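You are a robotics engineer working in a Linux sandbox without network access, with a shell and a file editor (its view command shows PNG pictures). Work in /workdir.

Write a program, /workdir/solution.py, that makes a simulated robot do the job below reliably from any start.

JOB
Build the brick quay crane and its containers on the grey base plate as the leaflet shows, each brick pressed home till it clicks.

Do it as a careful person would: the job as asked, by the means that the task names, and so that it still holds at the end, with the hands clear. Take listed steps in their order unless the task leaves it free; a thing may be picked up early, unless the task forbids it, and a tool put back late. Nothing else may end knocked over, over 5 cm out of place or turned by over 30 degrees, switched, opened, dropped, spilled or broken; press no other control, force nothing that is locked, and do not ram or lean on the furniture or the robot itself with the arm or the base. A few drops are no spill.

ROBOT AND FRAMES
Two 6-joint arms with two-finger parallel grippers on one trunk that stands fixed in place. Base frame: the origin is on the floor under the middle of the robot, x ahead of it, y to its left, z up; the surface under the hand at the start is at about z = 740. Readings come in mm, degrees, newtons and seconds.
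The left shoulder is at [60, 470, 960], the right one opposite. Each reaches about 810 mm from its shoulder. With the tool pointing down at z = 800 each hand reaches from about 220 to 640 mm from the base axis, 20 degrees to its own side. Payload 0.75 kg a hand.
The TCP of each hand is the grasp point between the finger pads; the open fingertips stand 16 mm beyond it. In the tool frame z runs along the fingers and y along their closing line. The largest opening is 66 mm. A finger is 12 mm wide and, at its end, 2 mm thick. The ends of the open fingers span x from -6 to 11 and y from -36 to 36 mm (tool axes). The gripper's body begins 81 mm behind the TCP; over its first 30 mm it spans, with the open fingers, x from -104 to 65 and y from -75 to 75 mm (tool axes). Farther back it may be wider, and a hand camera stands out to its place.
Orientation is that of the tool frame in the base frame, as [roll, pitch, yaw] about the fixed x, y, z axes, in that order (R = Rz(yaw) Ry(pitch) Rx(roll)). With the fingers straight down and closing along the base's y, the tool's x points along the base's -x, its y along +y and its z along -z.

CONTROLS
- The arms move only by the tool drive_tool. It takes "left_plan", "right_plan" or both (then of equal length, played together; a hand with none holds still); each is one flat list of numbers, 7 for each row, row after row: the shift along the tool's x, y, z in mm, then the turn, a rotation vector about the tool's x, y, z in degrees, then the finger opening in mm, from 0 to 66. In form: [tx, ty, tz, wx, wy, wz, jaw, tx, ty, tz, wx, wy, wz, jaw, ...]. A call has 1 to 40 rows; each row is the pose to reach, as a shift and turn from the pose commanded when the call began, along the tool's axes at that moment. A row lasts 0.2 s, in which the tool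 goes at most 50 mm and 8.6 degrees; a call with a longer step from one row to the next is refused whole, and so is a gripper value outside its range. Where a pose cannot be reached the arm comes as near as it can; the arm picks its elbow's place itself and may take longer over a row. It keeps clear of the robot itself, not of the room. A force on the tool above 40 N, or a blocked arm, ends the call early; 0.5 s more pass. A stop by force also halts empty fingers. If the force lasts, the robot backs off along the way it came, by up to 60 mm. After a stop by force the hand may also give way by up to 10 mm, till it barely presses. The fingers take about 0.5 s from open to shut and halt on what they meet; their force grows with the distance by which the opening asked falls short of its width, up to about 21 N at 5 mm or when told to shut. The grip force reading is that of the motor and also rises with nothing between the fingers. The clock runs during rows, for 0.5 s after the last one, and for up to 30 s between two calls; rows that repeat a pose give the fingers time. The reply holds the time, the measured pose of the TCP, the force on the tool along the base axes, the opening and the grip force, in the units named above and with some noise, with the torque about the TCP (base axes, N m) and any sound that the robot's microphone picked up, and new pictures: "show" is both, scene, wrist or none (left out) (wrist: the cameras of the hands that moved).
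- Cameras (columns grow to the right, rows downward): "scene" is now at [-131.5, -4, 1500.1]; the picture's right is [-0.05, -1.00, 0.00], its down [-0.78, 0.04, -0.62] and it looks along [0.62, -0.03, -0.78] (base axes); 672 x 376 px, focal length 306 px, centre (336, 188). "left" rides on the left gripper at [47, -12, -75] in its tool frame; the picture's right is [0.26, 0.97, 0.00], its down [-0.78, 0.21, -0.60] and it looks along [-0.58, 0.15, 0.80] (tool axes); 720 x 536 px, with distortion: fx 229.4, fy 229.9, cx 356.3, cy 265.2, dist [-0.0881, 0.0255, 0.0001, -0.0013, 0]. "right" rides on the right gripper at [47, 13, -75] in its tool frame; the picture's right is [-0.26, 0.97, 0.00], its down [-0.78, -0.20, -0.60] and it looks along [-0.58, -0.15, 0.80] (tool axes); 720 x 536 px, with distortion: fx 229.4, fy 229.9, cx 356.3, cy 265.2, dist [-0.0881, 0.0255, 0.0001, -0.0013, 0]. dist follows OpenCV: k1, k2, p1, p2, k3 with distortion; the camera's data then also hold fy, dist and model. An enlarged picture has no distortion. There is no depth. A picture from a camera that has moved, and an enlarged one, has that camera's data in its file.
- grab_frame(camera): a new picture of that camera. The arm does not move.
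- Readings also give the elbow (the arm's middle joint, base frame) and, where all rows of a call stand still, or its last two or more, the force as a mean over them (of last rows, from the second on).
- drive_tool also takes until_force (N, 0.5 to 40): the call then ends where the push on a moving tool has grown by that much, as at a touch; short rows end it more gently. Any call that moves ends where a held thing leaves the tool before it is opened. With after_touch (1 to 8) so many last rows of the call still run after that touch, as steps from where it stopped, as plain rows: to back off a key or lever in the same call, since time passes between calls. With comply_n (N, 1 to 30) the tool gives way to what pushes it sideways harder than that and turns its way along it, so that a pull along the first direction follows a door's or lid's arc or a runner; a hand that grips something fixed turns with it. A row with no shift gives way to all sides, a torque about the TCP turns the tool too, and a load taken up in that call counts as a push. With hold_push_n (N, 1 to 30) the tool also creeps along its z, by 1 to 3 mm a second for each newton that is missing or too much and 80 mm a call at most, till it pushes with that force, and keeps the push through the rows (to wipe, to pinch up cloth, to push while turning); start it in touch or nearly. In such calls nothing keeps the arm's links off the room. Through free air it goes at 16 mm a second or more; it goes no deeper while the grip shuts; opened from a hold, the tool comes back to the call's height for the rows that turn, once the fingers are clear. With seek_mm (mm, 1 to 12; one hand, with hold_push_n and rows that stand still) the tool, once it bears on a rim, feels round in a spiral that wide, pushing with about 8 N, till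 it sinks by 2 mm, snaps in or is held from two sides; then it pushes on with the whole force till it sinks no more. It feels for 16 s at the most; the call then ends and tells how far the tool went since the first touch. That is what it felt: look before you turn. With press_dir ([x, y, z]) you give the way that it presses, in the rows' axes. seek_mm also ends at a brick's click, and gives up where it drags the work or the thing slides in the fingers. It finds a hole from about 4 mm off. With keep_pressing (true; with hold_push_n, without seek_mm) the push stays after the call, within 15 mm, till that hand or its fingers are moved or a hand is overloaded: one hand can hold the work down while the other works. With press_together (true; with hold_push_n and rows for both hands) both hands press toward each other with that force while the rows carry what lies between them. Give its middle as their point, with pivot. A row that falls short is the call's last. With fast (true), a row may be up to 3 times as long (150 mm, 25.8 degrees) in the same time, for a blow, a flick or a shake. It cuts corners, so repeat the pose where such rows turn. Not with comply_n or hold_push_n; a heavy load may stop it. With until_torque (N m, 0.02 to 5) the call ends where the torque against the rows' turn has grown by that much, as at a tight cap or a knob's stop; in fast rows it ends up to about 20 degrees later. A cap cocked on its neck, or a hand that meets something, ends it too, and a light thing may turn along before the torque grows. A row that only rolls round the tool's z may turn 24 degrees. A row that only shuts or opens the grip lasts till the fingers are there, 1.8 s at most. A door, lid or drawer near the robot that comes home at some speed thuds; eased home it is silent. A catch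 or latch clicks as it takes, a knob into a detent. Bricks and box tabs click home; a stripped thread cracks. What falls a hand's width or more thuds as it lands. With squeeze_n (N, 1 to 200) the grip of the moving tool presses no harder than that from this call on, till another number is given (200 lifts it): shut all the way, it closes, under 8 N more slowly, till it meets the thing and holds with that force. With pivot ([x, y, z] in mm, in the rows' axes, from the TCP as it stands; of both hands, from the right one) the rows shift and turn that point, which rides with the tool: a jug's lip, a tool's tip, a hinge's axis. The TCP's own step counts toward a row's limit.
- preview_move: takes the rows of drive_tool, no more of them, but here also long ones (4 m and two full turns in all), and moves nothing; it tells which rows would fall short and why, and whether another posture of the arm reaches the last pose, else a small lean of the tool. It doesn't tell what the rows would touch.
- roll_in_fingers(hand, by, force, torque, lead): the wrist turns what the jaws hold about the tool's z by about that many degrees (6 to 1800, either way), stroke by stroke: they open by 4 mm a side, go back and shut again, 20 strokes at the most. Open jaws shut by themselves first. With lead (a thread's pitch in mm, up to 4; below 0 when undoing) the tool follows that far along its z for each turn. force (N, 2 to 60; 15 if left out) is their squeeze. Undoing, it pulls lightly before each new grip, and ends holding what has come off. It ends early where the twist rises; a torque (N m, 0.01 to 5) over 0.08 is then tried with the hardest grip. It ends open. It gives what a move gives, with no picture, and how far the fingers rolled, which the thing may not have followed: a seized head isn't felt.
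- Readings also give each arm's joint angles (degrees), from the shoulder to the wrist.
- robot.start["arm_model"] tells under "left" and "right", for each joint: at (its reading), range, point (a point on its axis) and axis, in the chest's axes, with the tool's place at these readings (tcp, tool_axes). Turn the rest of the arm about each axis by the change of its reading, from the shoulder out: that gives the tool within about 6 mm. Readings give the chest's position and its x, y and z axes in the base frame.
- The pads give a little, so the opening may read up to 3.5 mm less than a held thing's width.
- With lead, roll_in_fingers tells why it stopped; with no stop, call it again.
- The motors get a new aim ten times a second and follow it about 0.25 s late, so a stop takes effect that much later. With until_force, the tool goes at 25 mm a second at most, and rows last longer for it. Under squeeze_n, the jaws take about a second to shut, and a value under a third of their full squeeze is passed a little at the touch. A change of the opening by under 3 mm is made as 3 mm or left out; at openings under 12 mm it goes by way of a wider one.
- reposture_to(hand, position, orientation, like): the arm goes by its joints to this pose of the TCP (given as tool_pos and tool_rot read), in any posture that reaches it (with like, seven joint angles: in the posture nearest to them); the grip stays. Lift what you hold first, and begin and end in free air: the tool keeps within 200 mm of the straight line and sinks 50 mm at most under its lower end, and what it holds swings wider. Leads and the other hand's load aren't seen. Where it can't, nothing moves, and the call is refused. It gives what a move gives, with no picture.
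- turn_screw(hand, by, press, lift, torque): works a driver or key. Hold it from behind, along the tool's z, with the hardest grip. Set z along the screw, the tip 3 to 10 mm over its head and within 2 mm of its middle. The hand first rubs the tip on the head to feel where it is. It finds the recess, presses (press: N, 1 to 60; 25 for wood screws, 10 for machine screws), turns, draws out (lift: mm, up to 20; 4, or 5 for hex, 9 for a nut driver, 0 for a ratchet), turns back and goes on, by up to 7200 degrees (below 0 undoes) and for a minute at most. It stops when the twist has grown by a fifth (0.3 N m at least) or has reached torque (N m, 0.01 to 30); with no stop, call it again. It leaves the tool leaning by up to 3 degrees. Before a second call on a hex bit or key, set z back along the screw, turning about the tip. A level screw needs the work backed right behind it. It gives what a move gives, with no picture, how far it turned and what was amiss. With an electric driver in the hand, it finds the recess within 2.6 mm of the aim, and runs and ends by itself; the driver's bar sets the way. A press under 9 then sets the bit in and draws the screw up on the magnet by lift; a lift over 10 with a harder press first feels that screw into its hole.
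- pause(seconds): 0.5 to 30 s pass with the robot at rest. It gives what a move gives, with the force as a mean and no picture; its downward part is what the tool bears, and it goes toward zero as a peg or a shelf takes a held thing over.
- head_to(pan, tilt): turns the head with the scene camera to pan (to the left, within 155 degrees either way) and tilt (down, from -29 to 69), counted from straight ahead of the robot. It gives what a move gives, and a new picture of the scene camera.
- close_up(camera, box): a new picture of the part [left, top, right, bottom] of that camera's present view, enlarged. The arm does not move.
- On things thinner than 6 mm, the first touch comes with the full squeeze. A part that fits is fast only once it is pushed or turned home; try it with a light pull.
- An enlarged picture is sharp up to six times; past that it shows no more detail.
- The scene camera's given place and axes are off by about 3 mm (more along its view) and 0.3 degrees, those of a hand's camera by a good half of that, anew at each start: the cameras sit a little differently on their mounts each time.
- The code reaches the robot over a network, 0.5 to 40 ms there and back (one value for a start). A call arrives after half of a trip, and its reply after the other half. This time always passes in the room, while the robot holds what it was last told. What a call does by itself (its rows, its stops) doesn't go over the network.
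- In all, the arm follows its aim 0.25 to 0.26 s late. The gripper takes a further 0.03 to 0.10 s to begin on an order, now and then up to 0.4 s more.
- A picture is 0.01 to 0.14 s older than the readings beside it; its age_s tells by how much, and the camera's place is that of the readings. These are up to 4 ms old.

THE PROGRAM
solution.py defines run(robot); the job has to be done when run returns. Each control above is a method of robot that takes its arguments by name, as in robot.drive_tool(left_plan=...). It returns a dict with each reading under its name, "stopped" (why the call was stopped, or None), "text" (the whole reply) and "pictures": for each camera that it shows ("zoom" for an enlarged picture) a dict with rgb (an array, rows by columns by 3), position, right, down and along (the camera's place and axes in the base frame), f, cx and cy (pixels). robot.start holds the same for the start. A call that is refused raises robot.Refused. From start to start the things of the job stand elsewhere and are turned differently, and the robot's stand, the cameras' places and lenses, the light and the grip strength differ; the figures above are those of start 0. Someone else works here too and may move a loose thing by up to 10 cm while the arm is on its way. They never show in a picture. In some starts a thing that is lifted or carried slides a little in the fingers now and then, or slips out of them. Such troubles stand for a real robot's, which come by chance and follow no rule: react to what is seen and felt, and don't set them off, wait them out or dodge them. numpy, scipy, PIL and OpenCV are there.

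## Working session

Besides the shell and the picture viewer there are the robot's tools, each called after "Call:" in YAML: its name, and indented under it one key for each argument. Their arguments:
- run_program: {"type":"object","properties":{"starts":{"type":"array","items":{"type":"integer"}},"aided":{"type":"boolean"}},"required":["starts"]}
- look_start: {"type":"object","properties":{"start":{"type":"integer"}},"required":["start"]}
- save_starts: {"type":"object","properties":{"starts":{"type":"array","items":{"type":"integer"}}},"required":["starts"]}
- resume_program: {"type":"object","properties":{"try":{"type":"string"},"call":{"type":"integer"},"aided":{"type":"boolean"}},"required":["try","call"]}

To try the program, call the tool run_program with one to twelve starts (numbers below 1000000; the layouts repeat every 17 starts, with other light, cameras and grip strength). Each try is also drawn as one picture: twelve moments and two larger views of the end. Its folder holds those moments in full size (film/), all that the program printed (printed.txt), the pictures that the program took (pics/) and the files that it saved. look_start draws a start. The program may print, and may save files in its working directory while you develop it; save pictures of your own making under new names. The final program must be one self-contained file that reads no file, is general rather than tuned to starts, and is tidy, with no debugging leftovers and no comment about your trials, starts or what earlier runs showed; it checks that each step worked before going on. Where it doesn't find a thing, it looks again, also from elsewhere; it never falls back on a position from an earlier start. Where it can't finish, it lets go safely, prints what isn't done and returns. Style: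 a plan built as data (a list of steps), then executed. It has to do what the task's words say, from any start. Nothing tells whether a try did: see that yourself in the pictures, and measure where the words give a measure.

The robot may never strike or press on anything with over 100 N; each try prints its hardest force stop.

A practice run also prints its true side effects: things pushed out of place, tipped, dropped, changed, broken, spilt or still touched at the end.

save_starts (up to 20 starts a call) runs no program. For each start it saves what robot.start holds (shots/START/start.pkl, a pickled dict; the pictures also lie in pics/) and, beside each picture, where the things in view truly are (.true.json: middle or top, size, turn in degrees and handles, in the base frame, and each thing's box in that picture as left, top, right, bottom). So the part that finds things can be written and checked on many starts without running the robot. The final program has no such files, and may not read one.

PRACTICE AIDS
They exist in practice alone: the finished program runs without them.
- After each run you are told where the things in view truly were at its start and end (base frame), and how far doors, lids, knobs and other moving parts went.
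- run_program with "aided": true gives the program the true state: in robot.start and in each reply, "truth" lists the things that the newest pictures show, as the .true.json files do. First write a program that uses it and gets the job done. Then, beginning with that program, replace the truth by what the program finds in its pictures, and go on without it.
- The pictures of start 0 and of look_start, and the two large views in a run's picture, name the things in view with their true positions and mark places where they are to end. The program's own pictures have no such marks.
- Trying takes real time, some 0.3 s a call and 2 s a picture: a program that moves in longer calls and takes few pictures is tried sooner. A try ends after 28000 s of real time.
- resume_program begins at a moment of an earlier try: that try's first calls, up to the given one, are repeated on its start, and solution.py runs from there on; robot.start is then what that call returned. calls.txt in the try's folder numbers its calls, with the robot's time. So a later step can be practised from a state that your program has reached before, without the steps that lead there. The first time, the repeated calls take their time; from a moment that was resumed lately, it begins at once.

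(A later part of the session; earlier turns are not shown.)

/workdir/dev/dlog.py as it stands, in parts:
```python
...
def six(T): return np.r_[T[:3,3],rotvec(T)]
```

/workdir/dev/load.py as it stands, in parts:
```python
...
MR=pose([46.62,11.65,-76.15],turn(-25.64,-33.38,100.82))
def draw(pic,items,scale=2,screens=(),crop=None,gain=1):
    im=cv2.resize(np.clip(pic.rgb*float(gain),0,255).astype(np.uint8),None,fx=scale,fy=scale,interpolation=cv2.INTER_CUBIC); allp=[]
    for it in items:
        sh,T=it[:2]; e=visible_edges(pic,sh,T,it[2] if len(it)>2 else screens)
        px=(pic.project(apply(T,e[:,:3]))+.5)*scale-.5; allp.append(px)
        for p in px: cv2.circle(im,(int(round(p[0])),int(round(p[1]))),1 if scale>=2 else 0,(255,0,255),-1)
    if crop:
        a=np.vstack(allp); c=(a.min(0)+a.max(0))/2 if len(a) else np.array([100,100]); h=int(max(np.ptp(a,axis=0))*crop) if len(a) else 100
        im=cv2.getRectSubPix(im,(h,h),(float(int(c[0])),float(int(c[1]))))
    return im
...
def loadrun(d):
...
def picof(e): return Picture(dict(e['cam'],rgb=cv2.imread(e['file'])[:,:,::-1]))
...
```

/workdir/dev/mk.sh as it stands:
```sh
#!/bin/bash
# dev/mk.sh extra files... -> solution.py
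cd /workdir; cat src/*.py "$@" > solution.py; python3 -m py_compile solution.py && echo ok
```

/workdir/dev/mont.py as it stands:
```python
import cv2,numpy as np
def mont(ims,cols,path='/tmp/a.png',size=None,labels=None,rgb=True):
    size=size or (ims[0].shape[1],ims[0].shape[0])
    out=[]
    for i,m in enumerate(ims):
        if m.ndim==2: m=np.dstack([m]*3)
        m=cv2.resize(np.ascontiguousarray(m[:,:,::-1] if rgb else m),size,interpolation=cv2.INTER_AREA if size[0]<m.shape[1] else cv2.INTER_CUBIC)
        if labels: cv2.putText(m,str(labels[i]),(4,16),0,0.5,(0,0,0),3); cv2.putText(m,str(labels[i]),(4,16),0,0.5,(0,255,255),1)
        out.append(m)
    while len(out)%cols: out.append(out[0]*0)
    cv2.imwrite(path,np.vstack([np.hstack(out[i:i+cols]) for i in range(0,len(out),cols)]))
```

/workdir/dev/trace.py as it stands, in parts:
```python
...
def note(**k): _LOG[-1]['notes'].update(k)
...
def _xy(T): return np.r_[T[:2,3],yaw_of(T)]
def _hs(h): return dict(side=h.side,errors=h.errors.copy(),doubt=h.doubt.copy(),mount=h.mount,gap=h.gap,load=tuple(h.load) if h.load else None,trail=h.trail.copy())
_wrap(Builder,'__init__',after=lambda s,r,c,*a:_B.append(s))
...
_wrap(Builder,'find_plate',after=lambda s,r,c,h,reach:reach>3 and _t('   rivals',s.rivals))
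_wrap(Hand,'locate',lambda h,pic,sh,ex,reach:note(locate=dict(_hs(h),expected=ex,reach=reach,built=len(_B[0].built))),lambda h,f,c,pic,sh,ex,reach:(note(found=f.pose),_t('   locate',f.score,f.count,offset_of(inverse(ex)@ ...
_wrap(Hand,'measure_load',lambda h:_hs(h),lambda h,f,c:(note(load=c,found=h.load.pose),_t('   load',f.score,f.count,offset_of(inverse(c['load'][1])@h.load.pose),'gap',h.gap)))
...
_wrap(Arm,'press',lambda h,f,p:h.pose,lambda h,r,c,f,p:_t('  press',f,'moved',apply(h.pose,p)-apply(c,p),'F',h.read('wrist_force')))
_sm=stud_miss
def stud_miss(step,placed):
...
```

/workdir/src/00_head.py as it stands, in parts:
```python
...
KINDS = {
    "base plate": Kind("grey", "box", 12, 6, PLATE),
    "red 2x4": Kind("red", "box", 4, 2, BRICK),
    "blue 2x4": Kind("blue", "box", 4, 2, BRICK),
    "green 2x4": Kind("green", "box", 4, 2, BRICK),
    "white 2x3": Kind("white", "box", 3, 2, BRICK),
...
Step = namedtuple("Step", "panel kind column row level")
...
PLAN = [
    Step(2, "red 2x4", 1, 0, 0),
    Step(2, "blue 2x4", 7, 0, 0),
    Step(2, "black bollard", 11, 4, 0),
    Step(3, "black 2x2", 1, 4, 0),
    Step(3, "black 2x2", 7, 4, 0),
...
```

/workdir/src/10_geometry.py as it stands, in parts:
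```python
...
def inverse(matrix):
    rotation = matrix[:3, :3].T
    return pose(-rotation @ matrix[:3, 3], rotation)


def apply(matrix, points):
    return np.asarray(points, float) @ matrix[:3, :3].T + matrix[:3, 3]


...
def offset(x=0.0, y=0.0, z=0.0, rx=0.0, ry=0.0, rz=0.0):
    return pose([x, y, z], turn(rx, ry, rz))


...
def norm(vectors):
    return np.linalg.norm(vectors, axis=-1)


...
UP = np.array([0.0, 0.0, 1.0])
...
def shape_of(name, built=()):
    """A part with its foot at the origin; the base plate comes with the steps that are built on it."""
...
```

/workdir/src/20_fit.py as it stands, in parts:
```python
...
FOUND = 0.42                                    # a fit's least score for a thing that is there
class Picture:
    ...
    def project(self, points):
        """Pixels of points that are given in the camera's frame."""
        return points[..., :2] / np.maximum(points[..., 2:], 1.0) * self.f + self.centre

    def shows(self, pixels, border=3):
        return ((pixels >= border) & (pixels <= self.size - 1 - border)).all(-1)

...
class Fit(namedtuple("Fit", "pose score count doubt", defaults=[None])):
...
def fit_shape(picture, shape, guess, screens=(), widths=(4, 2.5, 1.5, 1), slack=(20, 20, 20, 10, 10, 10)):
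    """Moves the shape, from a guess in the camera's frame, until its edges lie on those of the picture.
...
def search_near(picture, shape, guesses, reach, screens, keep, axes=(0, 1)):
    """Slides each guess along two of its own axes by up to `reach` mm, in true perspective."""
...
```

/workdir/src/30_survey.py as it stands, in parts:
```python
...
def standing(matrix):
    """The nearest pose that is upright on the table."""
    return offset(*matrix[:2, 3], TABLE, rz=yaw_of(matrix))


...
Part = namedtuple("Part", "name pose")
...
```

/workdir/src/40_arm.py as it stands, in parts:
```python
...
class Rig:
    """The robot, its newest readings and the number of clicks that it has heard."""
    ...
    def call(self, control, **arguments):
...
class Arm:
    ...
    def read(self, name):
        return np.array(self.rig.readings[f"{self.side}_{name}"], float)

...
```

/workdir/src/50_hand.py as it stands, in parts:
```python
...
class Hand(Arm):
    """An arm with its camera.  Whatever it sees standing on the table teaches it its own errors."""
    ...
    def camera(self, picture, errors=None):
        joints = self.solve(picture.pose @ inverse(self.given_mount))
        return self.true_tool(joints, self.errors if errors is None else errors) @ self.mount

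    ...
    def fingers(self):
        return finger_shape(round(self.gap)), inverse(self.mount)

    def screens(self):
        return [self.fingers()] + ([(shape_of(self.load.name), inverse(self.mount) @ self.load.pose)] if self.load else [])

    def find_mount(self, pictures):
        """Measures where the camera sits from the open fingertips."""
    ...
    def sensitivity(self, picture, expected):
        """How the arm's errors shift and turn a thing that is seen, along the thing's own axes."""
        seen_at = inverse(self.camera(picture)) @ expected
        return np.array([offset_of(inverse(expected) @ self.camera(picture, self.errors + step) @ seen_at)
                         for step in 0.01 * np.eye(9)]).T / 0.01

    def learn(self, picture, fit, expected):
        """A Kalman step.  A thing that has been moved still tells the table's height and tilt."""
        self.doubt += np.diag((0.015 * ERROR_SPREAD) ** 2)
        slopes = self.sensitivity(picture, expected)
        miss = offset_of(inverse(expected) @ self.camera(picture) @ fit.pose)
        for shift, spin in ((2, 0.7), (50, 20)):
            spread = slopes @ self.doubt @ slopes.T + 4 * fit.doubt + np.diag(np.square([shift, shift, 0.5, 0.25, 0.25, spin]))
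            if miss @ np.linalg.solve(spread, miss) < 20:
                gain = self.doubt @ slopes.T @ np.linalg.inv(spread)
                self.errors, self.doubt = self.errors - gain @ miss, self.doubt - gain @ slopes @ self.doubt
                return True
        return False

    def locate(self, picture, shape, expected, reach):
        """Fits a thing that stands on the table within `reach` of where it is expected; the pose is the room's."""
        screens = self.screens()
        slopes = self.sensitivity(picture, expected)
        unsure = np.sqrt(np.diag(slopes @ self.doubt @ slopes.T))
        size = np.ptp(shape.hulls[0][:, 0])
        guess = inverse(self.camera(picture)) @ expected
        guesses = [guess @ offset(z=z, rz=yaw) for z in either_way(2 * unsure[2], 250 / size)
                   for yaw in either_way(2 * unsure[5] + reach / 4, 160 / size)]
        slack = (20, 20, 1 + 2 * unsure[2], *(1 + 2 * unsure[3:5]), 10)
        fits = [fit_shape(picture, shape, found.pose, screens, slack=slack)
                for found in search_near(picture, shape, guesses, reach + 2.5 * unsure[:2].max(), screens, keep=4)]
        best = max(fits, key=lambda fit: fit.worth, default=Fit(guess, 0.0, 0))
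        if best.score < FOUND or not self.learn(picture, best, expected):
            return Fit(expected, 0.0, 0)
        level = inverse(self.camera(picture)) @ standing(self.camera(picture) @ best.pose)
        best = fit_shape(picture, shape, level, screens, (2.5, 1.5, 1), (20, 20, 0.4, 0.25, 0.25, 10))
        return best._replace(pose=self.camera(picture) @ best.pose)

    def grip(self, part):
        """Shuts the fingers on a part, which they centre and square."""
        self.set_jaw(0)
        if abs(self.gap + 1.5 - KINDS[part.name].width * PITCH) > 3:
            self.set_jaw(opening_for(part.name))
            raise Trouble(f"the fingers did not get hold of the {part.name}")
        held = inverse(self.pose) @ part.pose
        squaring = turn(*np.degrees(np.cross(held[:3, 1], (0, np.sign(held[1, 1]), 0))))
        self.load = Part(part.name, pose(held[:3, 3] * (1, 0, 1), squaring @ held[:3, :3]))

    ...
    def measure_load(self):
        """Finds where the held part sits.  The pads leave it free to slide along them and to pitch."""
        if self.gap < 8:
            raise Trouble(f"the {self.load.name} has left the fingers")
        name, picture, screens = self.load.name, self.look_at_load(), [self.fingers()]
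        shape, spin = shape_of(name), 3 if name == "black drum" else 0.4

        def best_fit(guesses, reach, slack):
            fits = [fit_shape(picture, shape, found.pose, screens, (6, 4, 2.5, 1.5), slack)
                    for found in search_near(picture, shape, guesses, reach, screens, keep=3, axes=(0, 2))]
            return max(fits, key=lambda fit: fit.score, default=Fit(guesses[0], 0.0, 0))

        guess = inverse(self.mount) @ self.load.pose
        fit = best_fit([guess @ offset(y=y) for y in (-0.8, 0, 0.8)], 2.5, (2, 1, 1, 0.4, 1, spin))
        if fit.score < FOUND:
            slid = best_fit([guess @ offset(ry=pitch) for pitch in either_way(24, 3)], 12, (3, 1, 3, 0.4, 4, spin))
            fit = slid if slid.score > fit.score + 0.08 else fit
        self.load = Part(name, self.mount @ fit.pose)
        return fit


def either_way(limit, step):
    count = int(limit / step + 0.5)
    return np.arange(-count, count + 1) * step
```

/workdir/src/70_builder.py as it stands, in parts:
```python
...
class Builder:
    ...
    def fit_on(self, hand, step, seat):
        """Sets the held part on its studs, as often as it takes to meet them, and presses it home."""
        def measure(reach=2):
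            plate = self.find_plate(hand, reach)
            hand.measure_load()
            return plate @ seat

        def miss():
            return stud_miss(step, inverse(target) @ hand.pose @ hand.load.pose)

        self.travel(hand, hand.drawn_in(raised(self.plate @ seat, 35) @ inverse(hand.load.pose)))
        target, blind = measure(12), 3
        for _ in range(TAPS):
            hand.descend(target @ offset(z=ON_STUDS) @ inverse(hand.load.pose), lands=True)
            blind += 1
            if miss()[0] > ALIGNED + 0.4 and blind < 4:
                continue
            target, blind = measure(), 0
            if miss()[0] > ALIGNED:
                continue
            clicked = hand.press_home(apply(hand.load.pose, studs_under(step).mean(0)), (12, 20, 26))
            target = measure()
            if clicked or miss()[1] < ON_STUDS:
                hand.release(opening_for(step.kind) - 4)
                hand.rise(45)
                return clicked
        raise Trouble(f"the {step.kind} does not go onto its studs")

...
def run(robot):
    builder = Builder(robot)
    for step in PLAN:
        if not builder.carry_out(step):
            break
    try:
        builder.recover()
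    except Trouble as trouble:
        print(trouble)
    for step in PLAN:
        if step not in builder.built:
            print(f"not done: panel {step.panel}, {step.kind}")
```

```bash
cd /workdir; cat runs/017_start0/trace.txt | head -50; cat runs/017_start3/trace.txt
```

```text
  13 survey plate [419.1 -86.9 -97.4] loose 19 built 0
  13 == STEP 0 red 2x4 t=12
  13  calibrate right
  21    locate 0.46 259 [-33.    5.2  -0.1  -0.   -0.1  -0.4]
  21    locate 0.53 229 [-12.9   5.3   0.5  -0.    0.    0.3]
  21    locate 0.38 169 [ -2.6 -18.7   0.   -0.   -0.   -1.5]
  21    locate 0.00 0 [0. 0. 0. 0. 0. 0.]
  21    locate 0.00 0 [0. 0. 0. 0. 0. 0.]
  21    locate 0.00 0 [0. 0. 0. 0. 0. 0.]
  21    locate 0.00 0 [0. 0. 0. 0. 0. 0.]
  21    locate 0.00 0 [0. 0. 0. 0. 0. 0.]
  21    locate 0.00 0 [0. 0. 0. 0. 0. 0.]
  21    locate 0.00 0 [0. 0. 0. 0. 0. 0.]
  21    locate 0.26 258 [-20.9  19.7  -0.1   0.   -0.    2.1]
  21    locate 0.00 0 [0. 0. 0. 0. 0. 0.]
  21    locate 0.00 0 [0. 0. 0. 0. 0. 0.]
  21    locate 0.00 0 [0. 0. 0. 0. 0. 0.]
  21    locate 0.00 0 [0. 0. 0. 0. 0. 0.]
  21    locate 0.00 0 [0. 0. 0. 0. 0. 0.]
  21    locate 0.53 28 [17.5 -1.1 -0.  -0.   0.  -1.5]
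  21  calibrated [ 0.4  0.  -0.4  1.7  3.   0.4 -2.7  4.7  6.8] mount [-1.8  0.6  2.7]
  21  pick right red 2x4 [ 585.8 -137.   -77. ] tilt 15
  24    locate 0.00 0 [0. 0. 0. 0. 0. 0.]
  24 !!!! pick the red 2x4 is not where it was
  33 survey plate [419.  -86.9 -97.4] loose 19 built 0
  33 == STEP 0 red 2x4 t=66
  33  pick right red 2x4 [ 585.6 -137.   -77. ] tilt 15
  35    locate 0.00 0 [0. 0. 0. 0. 0. 0.]
  35 !!!! pick the red 2x4 is not where it was
  44 survey plate [419.  -86.9 -97.4] loose 19 built 0
  13 survey plate [ 401.9 -136.5  -89.5] loose 19 built 0
  13 == STEP 0 red 2x4 t=12
  13  calibrate right
  21    locate 0.71 259 [-4.6  7.4  0.1  0.1  0.   1.2]
  21    locate 0.85 258 [-2.2  4.7 -0.2 -0.   0.3 -0.3]
  21    locate 0.86 188 [ 1.5  3.3 -0.1  0.   0.1 -0.2]
  21    locate 0.00 0 [0. 0. 0. 0. 0. 0.]
  21    locate 0.81 229 [-0.9  2.3  0.1  0.1  0.1 -0.2]
  21    locate 0.82 259 [ 0.6  1.3  0.   0.1 -0.  -0.1]
  21    locate 0.00 0 [0. 0. 0. 0. 0. 0.]
  21    locate 0.79 251 [-0.7  0.9  0.2 -0.   0.1 -0.2]
  21    locate 0.80 401 [ 1.5 -0.8  0.2  0.1  0.   0.1]
  21    locate 0.82 257 [ 0.9  0.2  0.1 -0.   0.   0. ]
  21    locate 0.00 0 [0. 0. 0. 0. 0. 0.]
  21    locate 0.79 2249 [-0.5  0.   0.4 -0.1 -0.1 -0.2]
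  21    locate 0.81 205 [ 0.1 -0.5 -0.  -0.   0.  -0.1]
  21    locate 0.68 114 [-0.3 -0.1 -0.   0.  -0.  -0.6]
  21    locate 0.76 248 [ 0.1  0.2 -0.2 -0.   0.   0.1]
  21    locate 0.79 229 [-0.1  0.2  0.1  0.   0.   0.1]
  21    locate 0.89 119 [ 0.1  0.6  0.   0.   0.  -0.2]
  21    locate 0.84 357 [-0.2  0.1 -0.   0.2 -0.1 -0. ]
  21    locate 0.52 42 [-0.2 -0.5 -0.   0.   0.  -1.2]
  21    locate 0.78 391 [ 0.8  0.2  0.  -0.  -0.  -0. ]
  21    locate 0.00 0 [0. 0. 0. 0. 0. 0.]
  21    locate 0.71 2188 [-0.2 -0.1  0.1 -0.   0.1 -0.1]
  21  calibrated [-0.8 -0.2  0.1  2.4 -0.5  4.1 -4.2  4.3 -0.3] mount [2.4 1.3 0.5]
  21  pick right red 2x4 [ 516.9 -283.1   82.8] tilt 0
  24    locate 0.73 381 [-0.9  0.8 -0.   0.1  0.   0. ]
  25   descend miss [ 1.4 -1.8 -0.1] Fz 2.70
  26    locate 0.76 375 [ 0.2 -0.5 -0.1 -0.   0.1  0.1]
  27   descend miss [-0.2  0.4 -0.1] Fz 1.50
  28    locate 0.75 375 [ 0.  -0.1  0.   0.   0.1 -0. ]
  29    grip 30.70
  31    load 0.72 339 [-0.2 -0.   0.3  0.1  0.2 -0.1] gap 30.70
  31  fit_on right
  34    locate 0.73 980 [-1.   0.1  0.7 -0.2  0.1 -0.1]
  34    rivals [418, 418, 266, 418, 186]
  35    load 0.82 339 [-0.1  0.1 -0.1  0.2 -0.2 -0. ] gap 30.70
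  36   descend miss [ 0.2 -0.3  1. ] Fz 3.50
  36    rel [ 0.4  0.2  3.6 -0.  -0.2 -0.3] miss 0.55
  37    locate 0.71 776 [-0.4  0.   0.4 -0.1  0.1 -0. ]
  38    load 0.82 338 [ 0.   0.   0.   0.  -0.  -0.1] gap 30.70
  38    rel [ 0.8  0.2  3.9 -0.  -0.2 -0.4] miss 0.89
  39   press 12 moved [-0.1  0.4 -1.1] F [ 5.   6.6 16.6]
  40       >> ['heard: click']
  40   press 20 moved [-0.9 -0.7 -3.4] F [ 3.   4.2 18.4]
  41   press 0 moved [0.  0.1 0.4] F [ 6.7  8.5 -2.6]
  42    locate 0.72 758 [ 0.8 -0.5  0.6 -0.1  0.1 -0.1]
  43    load 0.81 338 [-0.1  0.   0.3  0.   0.  -0. ] gap 30.70
  45  fitted True
  45 == STEP 1 blue 2x4 t=88
  45  pick right blue 2x4 [ 305.8 -206.1  103.7] tilt 0
  47    locate 0.86 382 [ 1.6 -0.3  0.1  0.1  0.  -0. ]
  48   descend miss [-0.2  0.5  1.3] Fz 2.40
  49    locate 0.83 375 [0.2 0.2 0.  0.1 0.  0. ]
  50    grip 30.70
  52    load 0.83 340 [-0.   0.  -0.2  0.2  0.2 -0.2] gap 30.70
  52  fit_on right
  55    locate 0.70 1025 [ 0.7 -0.5 -0.  -0.4  0.1  0. ]
  55    rivals [409, 335, 210, 317, 199]
  56    load 0.72 340 [-0.   0.1  0.1  0.1 -0.2  0. ] gap 30.70
  57   descend miss [0.1 0.9 0.7] Fz 4.00
  57    rel [-1.   0.2  3.3  0.2  0.2 -0.3] miss 1.05
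  58    locate 0.60 773 [-0.9 -0.   0.  -0.3  0.1 -0.2]
  59    load 0.75 340 [ 0.  0. -0.  0. -0. -0.] gap 30.70
  59    rel [ 0.1  0.4  3.3  0.1  0.2 -0.1] miss 0.40
  60   press 12 moved [ 0.3 -0.2 -0.8] F [ 3.5  2.6 18.6]
  61       >> ['heard: click']
  61   press 20 moved [-0.4 -0.1 -2.8] F [ 2.4  2.2 18.2]
  62   press 0 moved [ 0.1 -0.  -0.1] F [3.1 2.4 0.9]
  63    locate 0.60 748 [ 0.2 -0.  -0.1 -0.3  0.1  0. ]
  64    load 0.74 340 [ 0.  -0.   0.1 -0.  -0.1  0. ] gap 30.70
  66  fitted True
  66 == STEP 2 black bollard t=118
  66  pick right black bollard [ 551.4 -174.2 -134.3] tilt 0
  68    locate 0.77 114 [ 1.1  0.  -0.  -0.   0.1  3.9]
  69   descend miss [-1.9 -0.1 -0.4] Fz 3.70
  70    locate 0.59 114 [-0.4 -0.1 -0.1  0.  -0.1 -7.7]
  71   descend miss [ 0.3 -0.2 -1. ] Fz 3.60
  72    locate 0.58 114 [-0.3  0.1 -0.1 -0.1 -0.1  1.4]
  73    grip 14.60
  75    load 0.59 58 [ 0.1  0.1  1.6 -0.5 -1.1 -0. ] gap 14.60
  75  fit_on right
  77    locate 0.78 1259 [ 0.7 -0.1  0.1 -0.2 -0.  -0. ]
  77    rivals [602, 407, 243, 378, 236]
  78    load 0.60 57 [ 0.2 -0.1 -0.5 -0.1  0.1  0. ] gap 14.60
  79   descend miss [1.3 1.  2.5] Fz 7.00
  79    rel [-0.6  1.5  5.1  0.3  0.   0.2] miss 1.62
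  80    locate 0.72 931 [-0.1  0.3 -0.  -0.2  0.   0. ]
  81    load 0.52 57 [ 0.1 -0.  -0.1 -0.  -0.   0. ] gap 14.60
  81    rel [-0.6  1.2  5.2  0.3 -0.1  0.2] miss 1.33
  82   descend miss [0.9 1.2 2.6] Fz 7.20
  82    rel [-1.   1.2  5.2  0.2  0.3 -0.6] miss 1.53
  83   descend miss [ 0.6 -0.3  2.6] Fz 7.20
  83    rel [ 0.5  0.5  5.2  0.3  0.1 -0.4] miss 0.70
  84    locate 0.72 935 [-1.   1.2 -0.1 -0.3  0.   0.5]
  85    load 0.57 55 [ 0.5 -0.3 -1.6  0.   0.5  0. ] gap 14.60
  85    rel [ 1.7 -2.   3.7  0.4  0.6 -0.9] miss 2.59
  86   descend miss [-0.5 -0.   1.1] Fz 6.30
  86    rel [-0.2 -0.5  3.7  0.2  0.2 -0.2] miss 0.48
  87    locate 0.72 934 [-0.5  0.6  0.1 -0.2  0.   0.2]
  88    load 0.57 57 [-0.5  0.2  1.4  0.1 -0.4 -0. ] gap 14.60
  88    rel [-0.3 -1.4  4.8  0.2 -0.2 -0.4] miss 1.44
  89   descend miss [-0.2 -0.4  1.4] Fz 2.90
  89    rel [ 0.3 -0.3  4.   0.   0.2 -0.1] miss 0.39
  90    locate 0.72 922 [ 0.4  0.   0.  -0.2 -0.  -0.1]
  91    load 0.48 56 [ 0.5 -0.2 -1.5 -0.1  0.4  0. ] gap 14.60
  91    rel [ 0.4 -0.2  2.6 -0.1  0.6  0.1] miss 0.42
  92       >> ['heard: click']
  92   press 12 moved [-0.8 -0.8 -3.1] F [ 7.6  4.7 13.1]
  93   press 0 moved [-0.4 -0.2 -0. ] F [-2.  -1.3  1.7]
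  94    locate 0.72 904 [ 0.8 -1.1  0.1 -0.2  0.  -0.3]
  95    load 0.49 57 [-0.2  0.1  0.3  0.1  0.  -0. ] gap 14.60
  97  fitted True
  97 == STEP 3 black 2x2 t=160
  97  pick right black 2x2 [ 486.  -115.5    2. ] tilt 0
 101    locate 0.84 259 [ 0.   0.1 -0.1  0.  -0.   0.1]
 102   descend miss [-0.1 -2.2  0.2] Fz 3.30
 103    locate 0.82 259 [-0.4  0.1  0.1 -0.   0.   0.1]
 104    grip 30.70
 106    load 0.70 201 [-0.5  0.   0.1  0.1 -0.2  0.2] gap 30.70
 106  fit_on right
 108    locate 0.78 1173 [-0.3  0.9  0.2  0.2  0.1 -0.2]
 108    rivals [562, 389, 197, 409, 203]
 109    load 0.79 202 [ 0.  0. -0. -0. -0.  0.] gap 30.70
 110   descend miss [-0.   0.6  0.4] Fz 4.00
 110    rel [-0.6 -0.   3.  -0.2  0.3  0.2] miss 0.66
 111    locate 0.72 852 [-0.5  0.2  0.3  0.2  0.1  0.1]
 112    load 0.79 202 [ 0.1 -0.1  0.2 -0.2  0.1  0. ] gap 30.70
 112    rel [ 0.  -0.4  3.1 -0.4  0.4  0.1] miss 0.40
 113       >> ['heard: click']
 113   press 12 moved [-0.8 -0.6 -3.2] F [10.8 11.8 12.8]
 114   press 0 moved [-0.5 -0.8  0.2] F [-0.7  0.  -0.4]
 115    locate 0.71 810 [ 1.6 -1.   0.1  0.2  0.1  0.2]
 116    load 0.80 201 [ 0.  -0.   0.2 -0.1 -0.1  0. ] gap 30.70
 118  fitted True
 127 survey plate [ 401.8 -137.5  -89.4] loose 15 built 4
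```

```bash
cd /workdir && cat > dev/rp.py <<'E'
exec(open('/workdir/dev/load.py').read())
class FakeRobot:
    def __init__(s,n):
        s.start=pickle.load(open('/workdir/shots/%d/start.pkl'%(n if os.path.exists('/workdir/shots/%d'%n) else n%17),'rb'))
def startof(d): return int(d.split('start')[1])
def hand_at(d,e,st):
    """a Hand in the state that a note recorded"""
    rig=Rig(FakeRobot(startof(d))); h=Hand(rig,st['side']); rig.readings={**rig.readings,**e,st['side']+'_finger_gap':st['gap']}
    h.errors,h.doubt,h.mount,h.trail=st['errors'].copy(),st['doubt'].copy(),st['mount'],st['trail']; h.load=Part(*st['load']) if st['load'] else None
    if 'given' in st: h.given_mount,h.shoulder,h.lengths=st['given']
    return h
E
sed -i 's/trail=h.trail.copy())$/trail=h.trail.copy(),given=(h.given_mount,h.shoulder,h.lengths))/' dev/trace.py; grep -n "def _hs" dev/trace.py
cat > /tmp/q.py <<'E'
exec(open('/workdir/dev/rp.py').read())
d='017_start0'; L=loadrun(d); S=L[12]['notes']['state']; h=hand_at(d,L[20],S['hands'][1]); ims=[]
for e in L[13:24]:
    if e['control']=='close_up':
        p=picof(e); C=inverse(h.camera(p)); ims.append(draw(p,[(shape_of(n),C@T) for n,T in S['loose']]+[(shape_of('base plate'),C@S['plate'])],1))
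mont(ims[:4],2)
E
python3 /tmp/q.py; grep -v "locate\|load" runs/017_start5/trace.txt
```

```text
33:def _hs(h): return dict(side=h.side,errors=h.errors.copy(),doubt=h.doubt.copy(),mount=h.mount,gap=h.gap,load=tuple(h.load) if h.load else None,trail=h.trail.copy(),given=(h.given_mount,h.shoulder,h.lengths))
  13 survey plate [400.3 -69.5 -89.7] loose 19 built 0
  13 == STEP 0 red 2x4 t=13
  13  calibrate right
  21  calibrated [ 0.2  0.2  0.2 -0.9 -1.5 -0.9 -5.9  5.7  1.9] mount [ 1.3  2.9 -0.9]
  21  pick right red 2x4 [ 321.5 -273.3  171.4] tilt 0
  24   descend miss [0.9 0.4 1. ] Fz 3.50
  26    grip 30.60
  28  fit_on right
  31    rivals [418, 419, 252, 417, 191]
  33   descend miss [-0.8  0.7  1.6] Fz 6.10
  33    rel [-0.7 -0.8  4.2  0.1  0.1 -0.2] miss 1.15
  35    rel [-0.1 -0.9  4.2  0.1  0.1 -0.2] miss 1.01
  36   descend miss [0.7 0.3 0.7] Fz 4.80
  36    rel [-0.3  0.7  3.3  0.1  0.3 -0. ] miss 0.78
  38    rel [-0.2 -0.1  3.5  0.1  0.2 -0.1] miss 0.23
  39   press 12 moved [ 0.3  0.3 -0.4] F [-1.2 -3.4 16.1]
  40       >> ['heard: click']
  40   press 20 moved [ 0.1  0.3 -2.9] F [-6.6 -8.  20.6]
  41   press 0 moved [-0.   0.  -0.1] F [10.1 14.1  0.8]
  45  fitted True
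  45 == STEP 1 blue 2x4 t=96
  45  pick right blue 2x4 [ 478.5 -233.    60.1] tilt 0
  48   descend miss [-1.  -0.7 -0.3] Fz 3.60
  50    grip 30.30
  52  fit_on right
  55    rivals [402, 325, 213, 325, 204]
  57   descend miss [1.4 0.4 1.7] Fz 5.40
  57    rel [-0.4  1.3  4.3 -0.   0.1 -0.2] miss 1.50
  59    rel [ 0.4  0.6  4.3 -0.   0.2 -0.4] miss 0.90
  60   press 12 moved [ 0.3  0.1 -0. ] F [ 4.5  4.3 16.5]
  61   press 20 moved [ 0.  -0.1  0. ] F [-0.7 -0.4 22.6]
  62       >> ['heard: click']
  62   press 26 moved [-0.9 -1.  -3.8] F [ 4.   3.2 23.8]
  63   press 0 moved [-0.1  0.1 -0.1] F [-0.9 -0.6 -0.7]
  67  fitted True
  67 == STEP 2 black bollard t=129
  67  pick right black bollard [ 439.9   53.4 -116.7] tilt 18
  70   descend miss [-1.1 -1.4 -2. ] Fz 3.90
  72    grip 14.60
  74  fit_on right
  76    rivals [855, 621, 356, 551, 339]
  78   descend miss [1.8 2.5 2. ] Fz 4.80
  78    rel [-2.5  1.9  4.6 -0.   0.4  0.5] miss 3.11
  80    rel [-2.5  1.7  4.7  0.1  0.4  0.4] miss 3.01
  81   descend miss [ 0.9 -1.3  2.3] Fz 4.20
  81    rel [ 1.3  0.9  4.9  0.2 -0.1 -0.7] miss 1.59
  82   descend miss [-0.5 -0.1  1.2] Fz 4.20
  82    rel [ 0.1 -0.5  3.8 -0.   0.2 -0.1] miss 0.50
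  84    rel [-0.1 -0.   3.9 -0.   0.1  0.1] miss 0.10
  85       >> ['heard: click']
  85   press 12 moved [-1.1 -0.9 -3.4] F [-3.5 -0.9 12.1]
  86   press 0 moved [-0.1  0.1  0. ] F [ 3.6  1.7 -2.4]
  90  fitted True
  90 == STEP 3 black 2x2 t=160
  90  calibrate left
  99  calibrated [-1.3  0.  -0.3  3.9  0.1 -1.  -1.1  1.3 -0.8] mount [ 1.1  0.6 -3.2]
  99  pick left black 2x2 [513.5  79.  -50.3] tilt 12
 102   descend miss [-1.5  0.1  0.4] Fz 3.40
 104    grip 30.60
 106  fit_on left
 108    rivals [658, 466, 299, 461, 381]
 110   descend miss [ 0.9 -0.4  0.5] Fz 4.30
 110    rel [ 1.  -0.5  3.1 -0.2 -0.2  0.1] miss 1.08
 112    rel [ 0.5  0.5  3.2 -0.1 -0.1  0.3] miss 0.72
 113       >> ['heard: click']
 113   press 12 moved [-0.2  1.  -3.5] F [ 11.5 -14.8  12.8]
 114   press 0 moved [-0.1 -0.3  0.5] F [  9.3 -12.4   0.4]
 118  fitted True
 128 survey plate [402.2 -69.5 -90.3] loose 15 built 4
```

View /tmp/a.png

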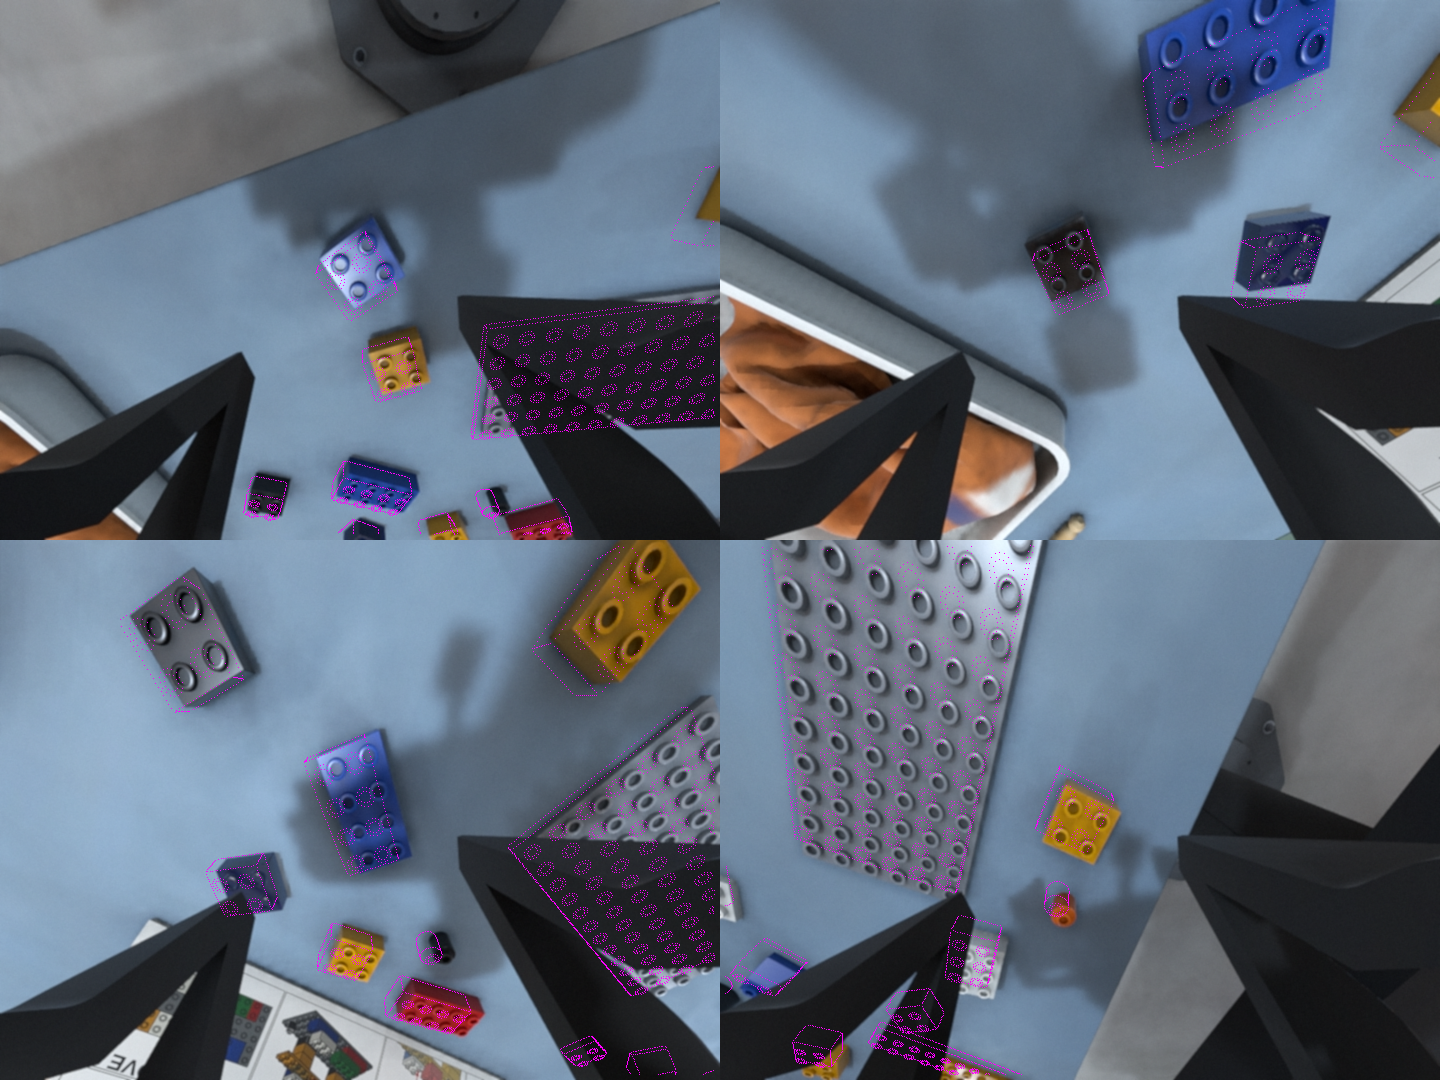

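```bash
cd /workdir && cat > /tmp/q.py <<'E'
exec(open('/workdir/dev/rp.py').read())
d='017_start0'; L=loadrun(d); S=L[12]['notes']['state']; h=hand_at(d,L[20],S['hands'][1]); ims=[]
pics=[picof(e) for e in L[13:21] if e['control']=='close_up']; h.find_mount(pics)
for p in pics:
  for n,T in sorted(S['loose'],key=lambda a:norm((h.camera(p)-a[1])[:3,3]))[:4]:
    g=inverse(h.camera(p))@T; sh=shape_of(n)
    if not p.shows(p.project(apply(g,10*UP)),40): continue
    sl=h.sensitivity(p,T); un=np.sqrt(np.diag(sl@h.doubt@sl.T)); size=np.ptp(sh.hulls[0][:,0])
    G=[g@offset(z=z,rz=yaw) for z in either_way(2*un[2],250/size) for yaw in either_way(2*un[5]+1.5,160/size)]
    slack=(20,20,1+2*un[2],*(1+2*un[3:5]),10); print(n,un,len(G))
    for f in search_near(p,sh,G,6+2.5*un[:2].max(),h.screens(),4):
        r=fit_shape(p,sh,f.pose,h.screens(),slack=slack); print('    %.2f'%f.score,six(inverse(g)@f.pose),'%.2f'%r.score,six(inverse(g)@r.pose))
E
python3 /tmp/q.py | head -42
```

```text
blue 2x2 [12.53 14.14  7.53  1.5   1.39  2.58] 15
    0.65 [-3.31  6.62  0.   -0.    0.   -0.  ] 0.55 [-1.23  6.84  0.88 -0.78 -6.9   1.15]
    0.63 [-1.65  6.62 -7.94 -0.    0.   -0.  ] 0.55 [-1.23  6.84  0.87 -0.82 -6.88  1.11]
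    0.62 [-2.23  6.44 -7.94  0.   -0.    5.08] 0.55 [-1.23  6.84  0.82 -0.75 -6.87  1.15]
    0.60 [-4.96  8.27  7.94 -0.    0.   -0.  ] 0.53 [-3.66  7.18  1.02  0.12 -0.38  0.27]
yellow 2x2 [19.76 11.44  8.57  1.46  1.43  2.58] 15
    0.72 [-4.43  6.65  0.   -0.   -0.   -0.  ] 0.74 [-5.93  6.69  1.38  0.68 -0.72  0.69]
    0.71 [-11.08   6.65   7.94  -0.    -0.    -0.  ] 0.74 [-5.95  6.69  1.41  0.67 -0.69  0.68]
    0.70 [ 0.    6.65 -7.94 -0.   -0.   -0.  ] 0.74 [-5.9   6.69  1.34  0.68 -0.73  0.67]
    0.66 [-5.    6.23  0.   -0.   -0.    5.08] 0.74 [-5.92  6.68  1.37  0.66 -0.71  0.72]
blue 2x4 [21.91 22.46 14.39  1.52  1.37  2.58] 105
    0.74 [ 4.97  4.97 -3.94  0.   -0.   -0.  ] 0.65 [ 3.75  7.71 -0.74 -0.45 -1.13  0.88]
    0.74 [ 2.92  9.83  0.   -0.    0.   -2.52] 0.66 [ 3.75  7.72 -0.74 -0.45 -1.14  0.89]
    0.74 [ 2.49  9.94  0.    0.   -0.   -0.  ] 0.66 [ 3.72  7.8  -0.68 -0.42 -1.11  0.86]
    0.74 [ 4.75  5.19 -3.94  0.    0.    2.52] 0.66 [ 3.68  7.85 -0.59 -0.49 -1.09  0.89]
black 2x2 [11.08 13.06  8.1   1.54  1.54  2.47] 15
    0.73 [ 1.55  7.73  0.   -0.   -0.    0.  ] 0.57 [ 0.92  7.45 -0.58  0.61 -0.14  0.93]
    0.72 [-0.    6.18 -7.94 -0.   -0.    0.  ] 0.56 [ 0.92  7.46 -0.61  0.63 -0.11  0.97]
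    0.69 [ 1.55  9.28  7.94 -0.   -0.    0.  ] 0.56 [ 0.92  7.47 -0.56  0.63 -0.11  0.92]
    0.68 [ 0.86  7.84  0.    0.   -0.    5.08] 0.56 [ 0.91  7.47 -0.59  0.64 -0.12  0.98]
blue 2x4 [14.02 13.45  5.78  1.56  1.52  2.47] 49
    0.63 [-0.    8.21  0.    0.   -0.   -0.  ] 0.75 [-0.26  8.37  1.83 -0.2  -0.49  0.74]
    0.63 [-1.64  8.21  3.94  0.   -0.   -0.  ] 0.75 [-0.25  8.38  1.82 -0.2  -0.49  0.75]
    0.58 [-2.    8.13  3.94  0.    0.    2.52] 0.75 [-0.25  8.37  1.83 -0.21 -0.5   0.74]
    0.57 [-3.28  8.21  7.87  0.   -0.   -0.  ] 0.75 [-0.25  8.37  1.83 -0.23 -0.5   0.75]
clear 2x2 [10.66 20.41  6.31  1.62  1.46  2.47] 15
    0.67 [-0.    9.12  0.    0.    0.    0.  ] 0.61 [ 0.27  9.09  0.3   0.34 -1.17  0.27]
    0.66 [ 4.56  6.84 -7.94  0.    0.    0.  ] 0.61 [ 0.25  9.1   0.33  0.35 -1.17  0.27]
    0.62 [-4.56 11.4   7.94  0.    0.    0.  ] 0.61 [ 0.25  9.11  0.34  0.36 -1.18  0.27]
    0.56 [  9.12   4.56 -15.87   0.     0.     0.  ] 0.61 [ 0.27  9.09  0.31  0.35 -1.18  0.26]
blue 2x4 [16.04 17.05  7.99  1.69  1.48  2.41] 63
    0.66 [ 1.95  7.78  0.    0.    0.   -0.  ] 0.66 [ 3.    7.37 -1.46 -0.65 -3.67  0.76]
    0.66 [ 1.95  7.78 -3.94  0.    0.   -0.  ] 0.72 [ 1.37  7.64  0.18 -0.09 -0.44  0.69]
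    0.65 [ 0.    7.78  3.94  0.    0.   -0.  ] 0.72 [ 1.37  7.64  0.19 -0.11 -0.45  0.69]
    0.64 [ 1.6   7.86  0.    0.   -0.    2.52] 0.72 [ 1.37  7.65  0.18 -0.08 -0.46  0.69]
black 2x2 [10.19 17.95 10.83  1.67  1.51  2.41] 21
    0.66 [ 2.04  6.1  -7.94  0.   -0.   -0.  ] 0.68 [ 2.96  6.7  -1.37  0.78 -1.78  0.73]
    0.62 [ 4.07  8.14  0.    0.   -0.   -0.  ] 0.68 [ 2.97  6.71 -1.35  0.79 -1.78  0.73]
    0.60 [ 3.33  8.47  0.   -0.   -0.    5.08] 0.68 [ 2.97  6.71 -1.35  0.81 -1.78  0.74]
    0.60 [  0.     4.07 -15.87   0.    -0.    -0.  ] 0.68 [ 2.97  6.7  -1.36  0.79 -1.78  0.74]
yellow 2x2 [24.85 13.32  6.53  1.74  1.42  2.41] 15
    0.66 [-5.45  2.72  0.   -0.   -0.    0.  ] 0.78 [-5.43  4.02 -0.11  0.99 -0.33  0.85]
```

```bash
cd /workdir && cat > dev/see.py <<'E'
# see.py RUN call... : draws the logged fits
exec(open('/workdir/dev/rp.py').read())
def view(d,L,i,gain=1,marks=True):
    e=L[i-1]; N=e['notes']; p=picof(e)
    if 'load' in N:
        h=hand_at(d,e,N['load']); it=[(shape_of(h.load.name),inverse(h.mount)@N['found'],[h.fingers()]),(*h.fingers(),())]
    elif 'locate' in N:
        st=N['locate']; h=hand_at(d,e,st); sh=shape_of(*st['shape']) if 'shape' in st else shape_of('base plate',tuple(PLAN[:st['built']]))
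        it=[(sh,inverse(h.camera(p,N.get('after')))@N['found'],h.screens())]
    else: it=[]
    if gain!=1: p.rgb=np.uint8(255*(p.rgb/255.)**(1/gain))
    return draw(p,it if marks else [],1)
if __name__=='__main__':
    ims=[]; lab=[]; gain=1; marks=True; size=(600,450); cols=3
    for a in sys.argv[1:]:
        if 'start' in a: d=a; L=loadrun(d)
        elif a[0]=='g': gain=float(a[1:])
        elif a[0]=='m': marks=not marks
        elif a[0]=='s': size=(int(a[1:]),int(a[1:])*3//4)
        elif a[0]=='c': cols=int(a[1:])
        else: ims.append(view(d,L,int(a),gain,marks)); lab.append(d+' '+a)
    mont(ims,min(cols,len(ims)),size=size,labels=lab)
E
python3 dev/see.py g2 s480 017_start3 80 85 84 017_start5 74 84 83
```

```text
(no output)
```

View /tmp/a.png

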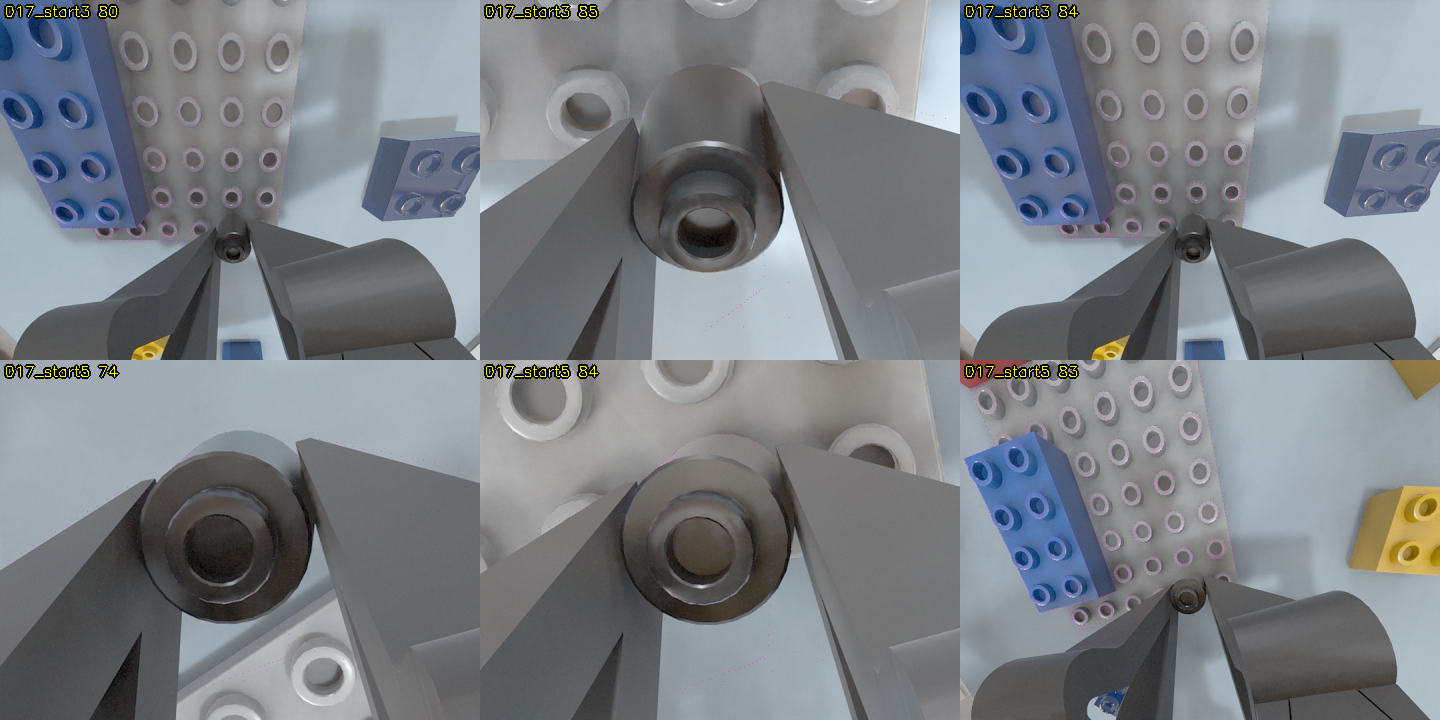

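```bash
cd /workdir && python3 - <<'E'
p='/workdir/src/50_hand.py'; s=open(p).read()
a=s.index("        slack = (20, 20, 1 + 2"); b=s.index("    def grip")
s=s[:a]+'''        fits = [fit_shape(picture, shape, found.pose, screens, slack=(20, 20, 0.4 + 2 * unsure[2], 0.15, 0.15, 10))
                for found in search_near(picture, shape, guesses, reach + 2.5 * unsure[:2].max(), screens, keep=4)]
        best = max(fits, key=lambda fit: fit.worth, default=Fit(guess, 0.0, 0))
        if best.score < FOUND:
            return Fit(expected, 0.0, 0)
        free = fit_shape(picture, shape, best.pose, screens, (1.5, 1))
        if free.score > 0.6 and free.count > 150:
            self.learn(picture, free, expected)
        level = inverse(self.camera(picture)) @ standing(self.camera(picture) @ best.pose)
        best = fit_shape(picture, shape, level, screens, (2.5, 1.5, 1), (20, 20, 0.4, 0.25, 0.25, 10))
        return best._replace(pose=self.camera(picture) @ best.pose)

'''+s[b:]
s=s.replace('''                return True
        return False
''','''                return
''')
a=s.index("        shape, spin = shape_of"); b=s.index("        self.load = Part(name, self.mount")
s=s[:a]+'''        shape, spin = shape_of(name), 3 if name == "black drum" else 0.4
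        depth = 1 if KINDS[name].width > 1 else 0.03        # a narrow part's size tells little of its distance

        def best_fit(guesses, reach, axes, slack):
            fits = [fit_shape(picture, shape, found.pose, screens, (6, 4, 2.5, 1.5), slack)
                    for found in search_near(picture, shape, guesses, reach, screens, 3, axes)]
            return max(fits, key=lambda fit: fit.score, default=Fit(guesses[0], 0.0, 0))

        guess = inverse(self.mount) @ self.load.pose
        fit = best_fit([guess], 2.5, (0, 1), (2, 1, depth, 0.4, 1, spin))
        if fit.score < FOUND + 0.1 or norm((fit.pose - guess)[:3, 3]) > 1.2:
            slid = best_fit([guess @ offset(ry=pitch) for pitch in either_way(24, 3)], 12, (0, 2), (3, 1, 3, 0.4, 4, spin))
            fit = slid if slid.score > fit.score + 0.08 else fit
'''+s[b:]
open(p,'w').write(s)
p='/workdir/src/70_builder.py'; s=open(p).read()
s=s.replace("measure(12), 3","measure(5), 3")
s=s.replace('''    for step in PLAN:
        if step not in builder.built:
            print(f"not done: panel {step.panel}, {step.kind}")
''','''    if len(builder.built) < len(PLAN):
        print("not done:", ", ".join(f"{step.kind} (panel {step.panel})" for step in PLAN if step not in builder.built))
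''')
open(p,'w').write(s)
p='/workdir/dev/trace.py'; s=open(p).read()
s=s.replace("reach=reach,built=len(_B[0].built))","reach=reach,shape=sh.key)").replace("note(found=f.pose)","note(found=f.pose,after=h.errors.copy())")
s=s.replace("_sm=stud_miss","""_so=shape_of
def shape_of(*a): s=_so(*a); s.key=(a[0],tuple(tuple(x) for x in a[1]) if a[1:] else ()); return s
_sm=stud_miss""")
open(p,'w').write(s)
p='/workdir/dev/see.py'; s=open(p).read()
s=s.replace("shape_of(*st['shape'])","shape_of(st['shape'][0],tuple(Step(*x) for x in st['shape'][1]))").replace("return draw(p,it if marks else [],1)","return draw(p,it if marks else [],1,dot=1)")
open(p,'w').write(s)
p='/workdir/dev/load.py'; s=open(p).read()
s=s.replace("crop=None,gain=1)","crop=None,gain=1,dot=0)").replace("1 if scale>=2 else 0","1 if scale>=2 else dot")
open(p,'w').write(s)
E
cat > /tmp/q.py <<'E'
exec(open('/workdir/dev/rp.py').read())
d='017_start0'; L=loadrun(d); S=L[12]['notes']['state']; h=hand_at(d,L[20],S['hands'][1]); ims=[]
pics=[picof(e) for e in L[13:21] if e['control']=='close_up']; h.find_mount(pics)
for p in pics:
  for n,T in sorted(S['loose']+[('base plate',S['plate'])],key=lambda a:norm((h.camera(p)-a[1])[:3,3]))[:8]:
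    g=inverse(h.camera(p))@T; sh=shape_of(n)
    if not p.shows(p.project(apply(g,10*UP)),40): continue
    f=h.locate(p,sh,T,6); print(n,'%.2f'%f.score,f.count,six(inverse(T)@f.pose))
print(h.errors)
E
python3 /tmp/q.py; dev/mk.sh dev/trace.py
```

```text
blue 2x2 0.52 259 [-3.61  7.05  0.17  0.03 -0.02  0.2 ]
yellow 2x2 0.70 229 [-2.88  2.48  0.36  0.02 -0.07 -0.  ]
base plate 0.66 137 [-1.73 -2.96  0.11  0.02 -0.09  0.63]
blue 2x4 0.65 411 [-0.17  2.12  0.13 -0.09 -0.14 -0.04]
black 2x2 0.64 218 [ 0.43  1.13 -0.26 -0.06 -0.01  0.15]
black 2x2 0.56 259 [-2.95  2.5   0.09  0.05  0.01  0.44]
blue 2x4 0.75 302 [-2.18  0.26  0.11 -0.04 -0.05  0.21]
clear 2x2 0.58 259 [-0.63  0.87 -0.34  0.03 -0.1  -0.37]
blue 2x4 0.72 381 [-0.15  0.03 -0.18 -0.02 -0.01  0.12]
black 2x2 0.66 259 [ 0.05  0.31 -0.28  0.08 -0.16  0.06]
yellow 2x2 0.77 234 [-0.25 -0.3  -0.06  0.09 -0.05  0.16]
clear 2x2 0.55 207 [ 0.09  1.11 -0.17 -0.12 -0.03 -1.2 ]
yellow 2x2 0.67 254 [-0.57  0.59  0.13  0.04 -0.12  0.02]
black bollard 0.69 110 [-0.64  0.57 -0.04 -0.01 -0.   -7.73]
red 2x4 0.62 410 [ 0.69 -0.12 -0.23 -0.16 -0.08  0.08]
yellow 2x2 0.71 259 [ 0.38 -0.19  0.21  0.09 -0.11  0.35]
base plate 0.71 1867 [-0.22  0.07  0.67 -0.06  0.32  0.05]
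orange lamp 0.67 115 [-0.35  0.26 -0.06  0.07  0.04 -0.01]
white 2x3 0.61 256 [ 0.52  0.43  0.11 -0.05 -0.13 -0.26]
[ 0.18  0.09 -0.54 -0.68  1.11  1.26  5.81 -2.9  -1.82]
ok
```

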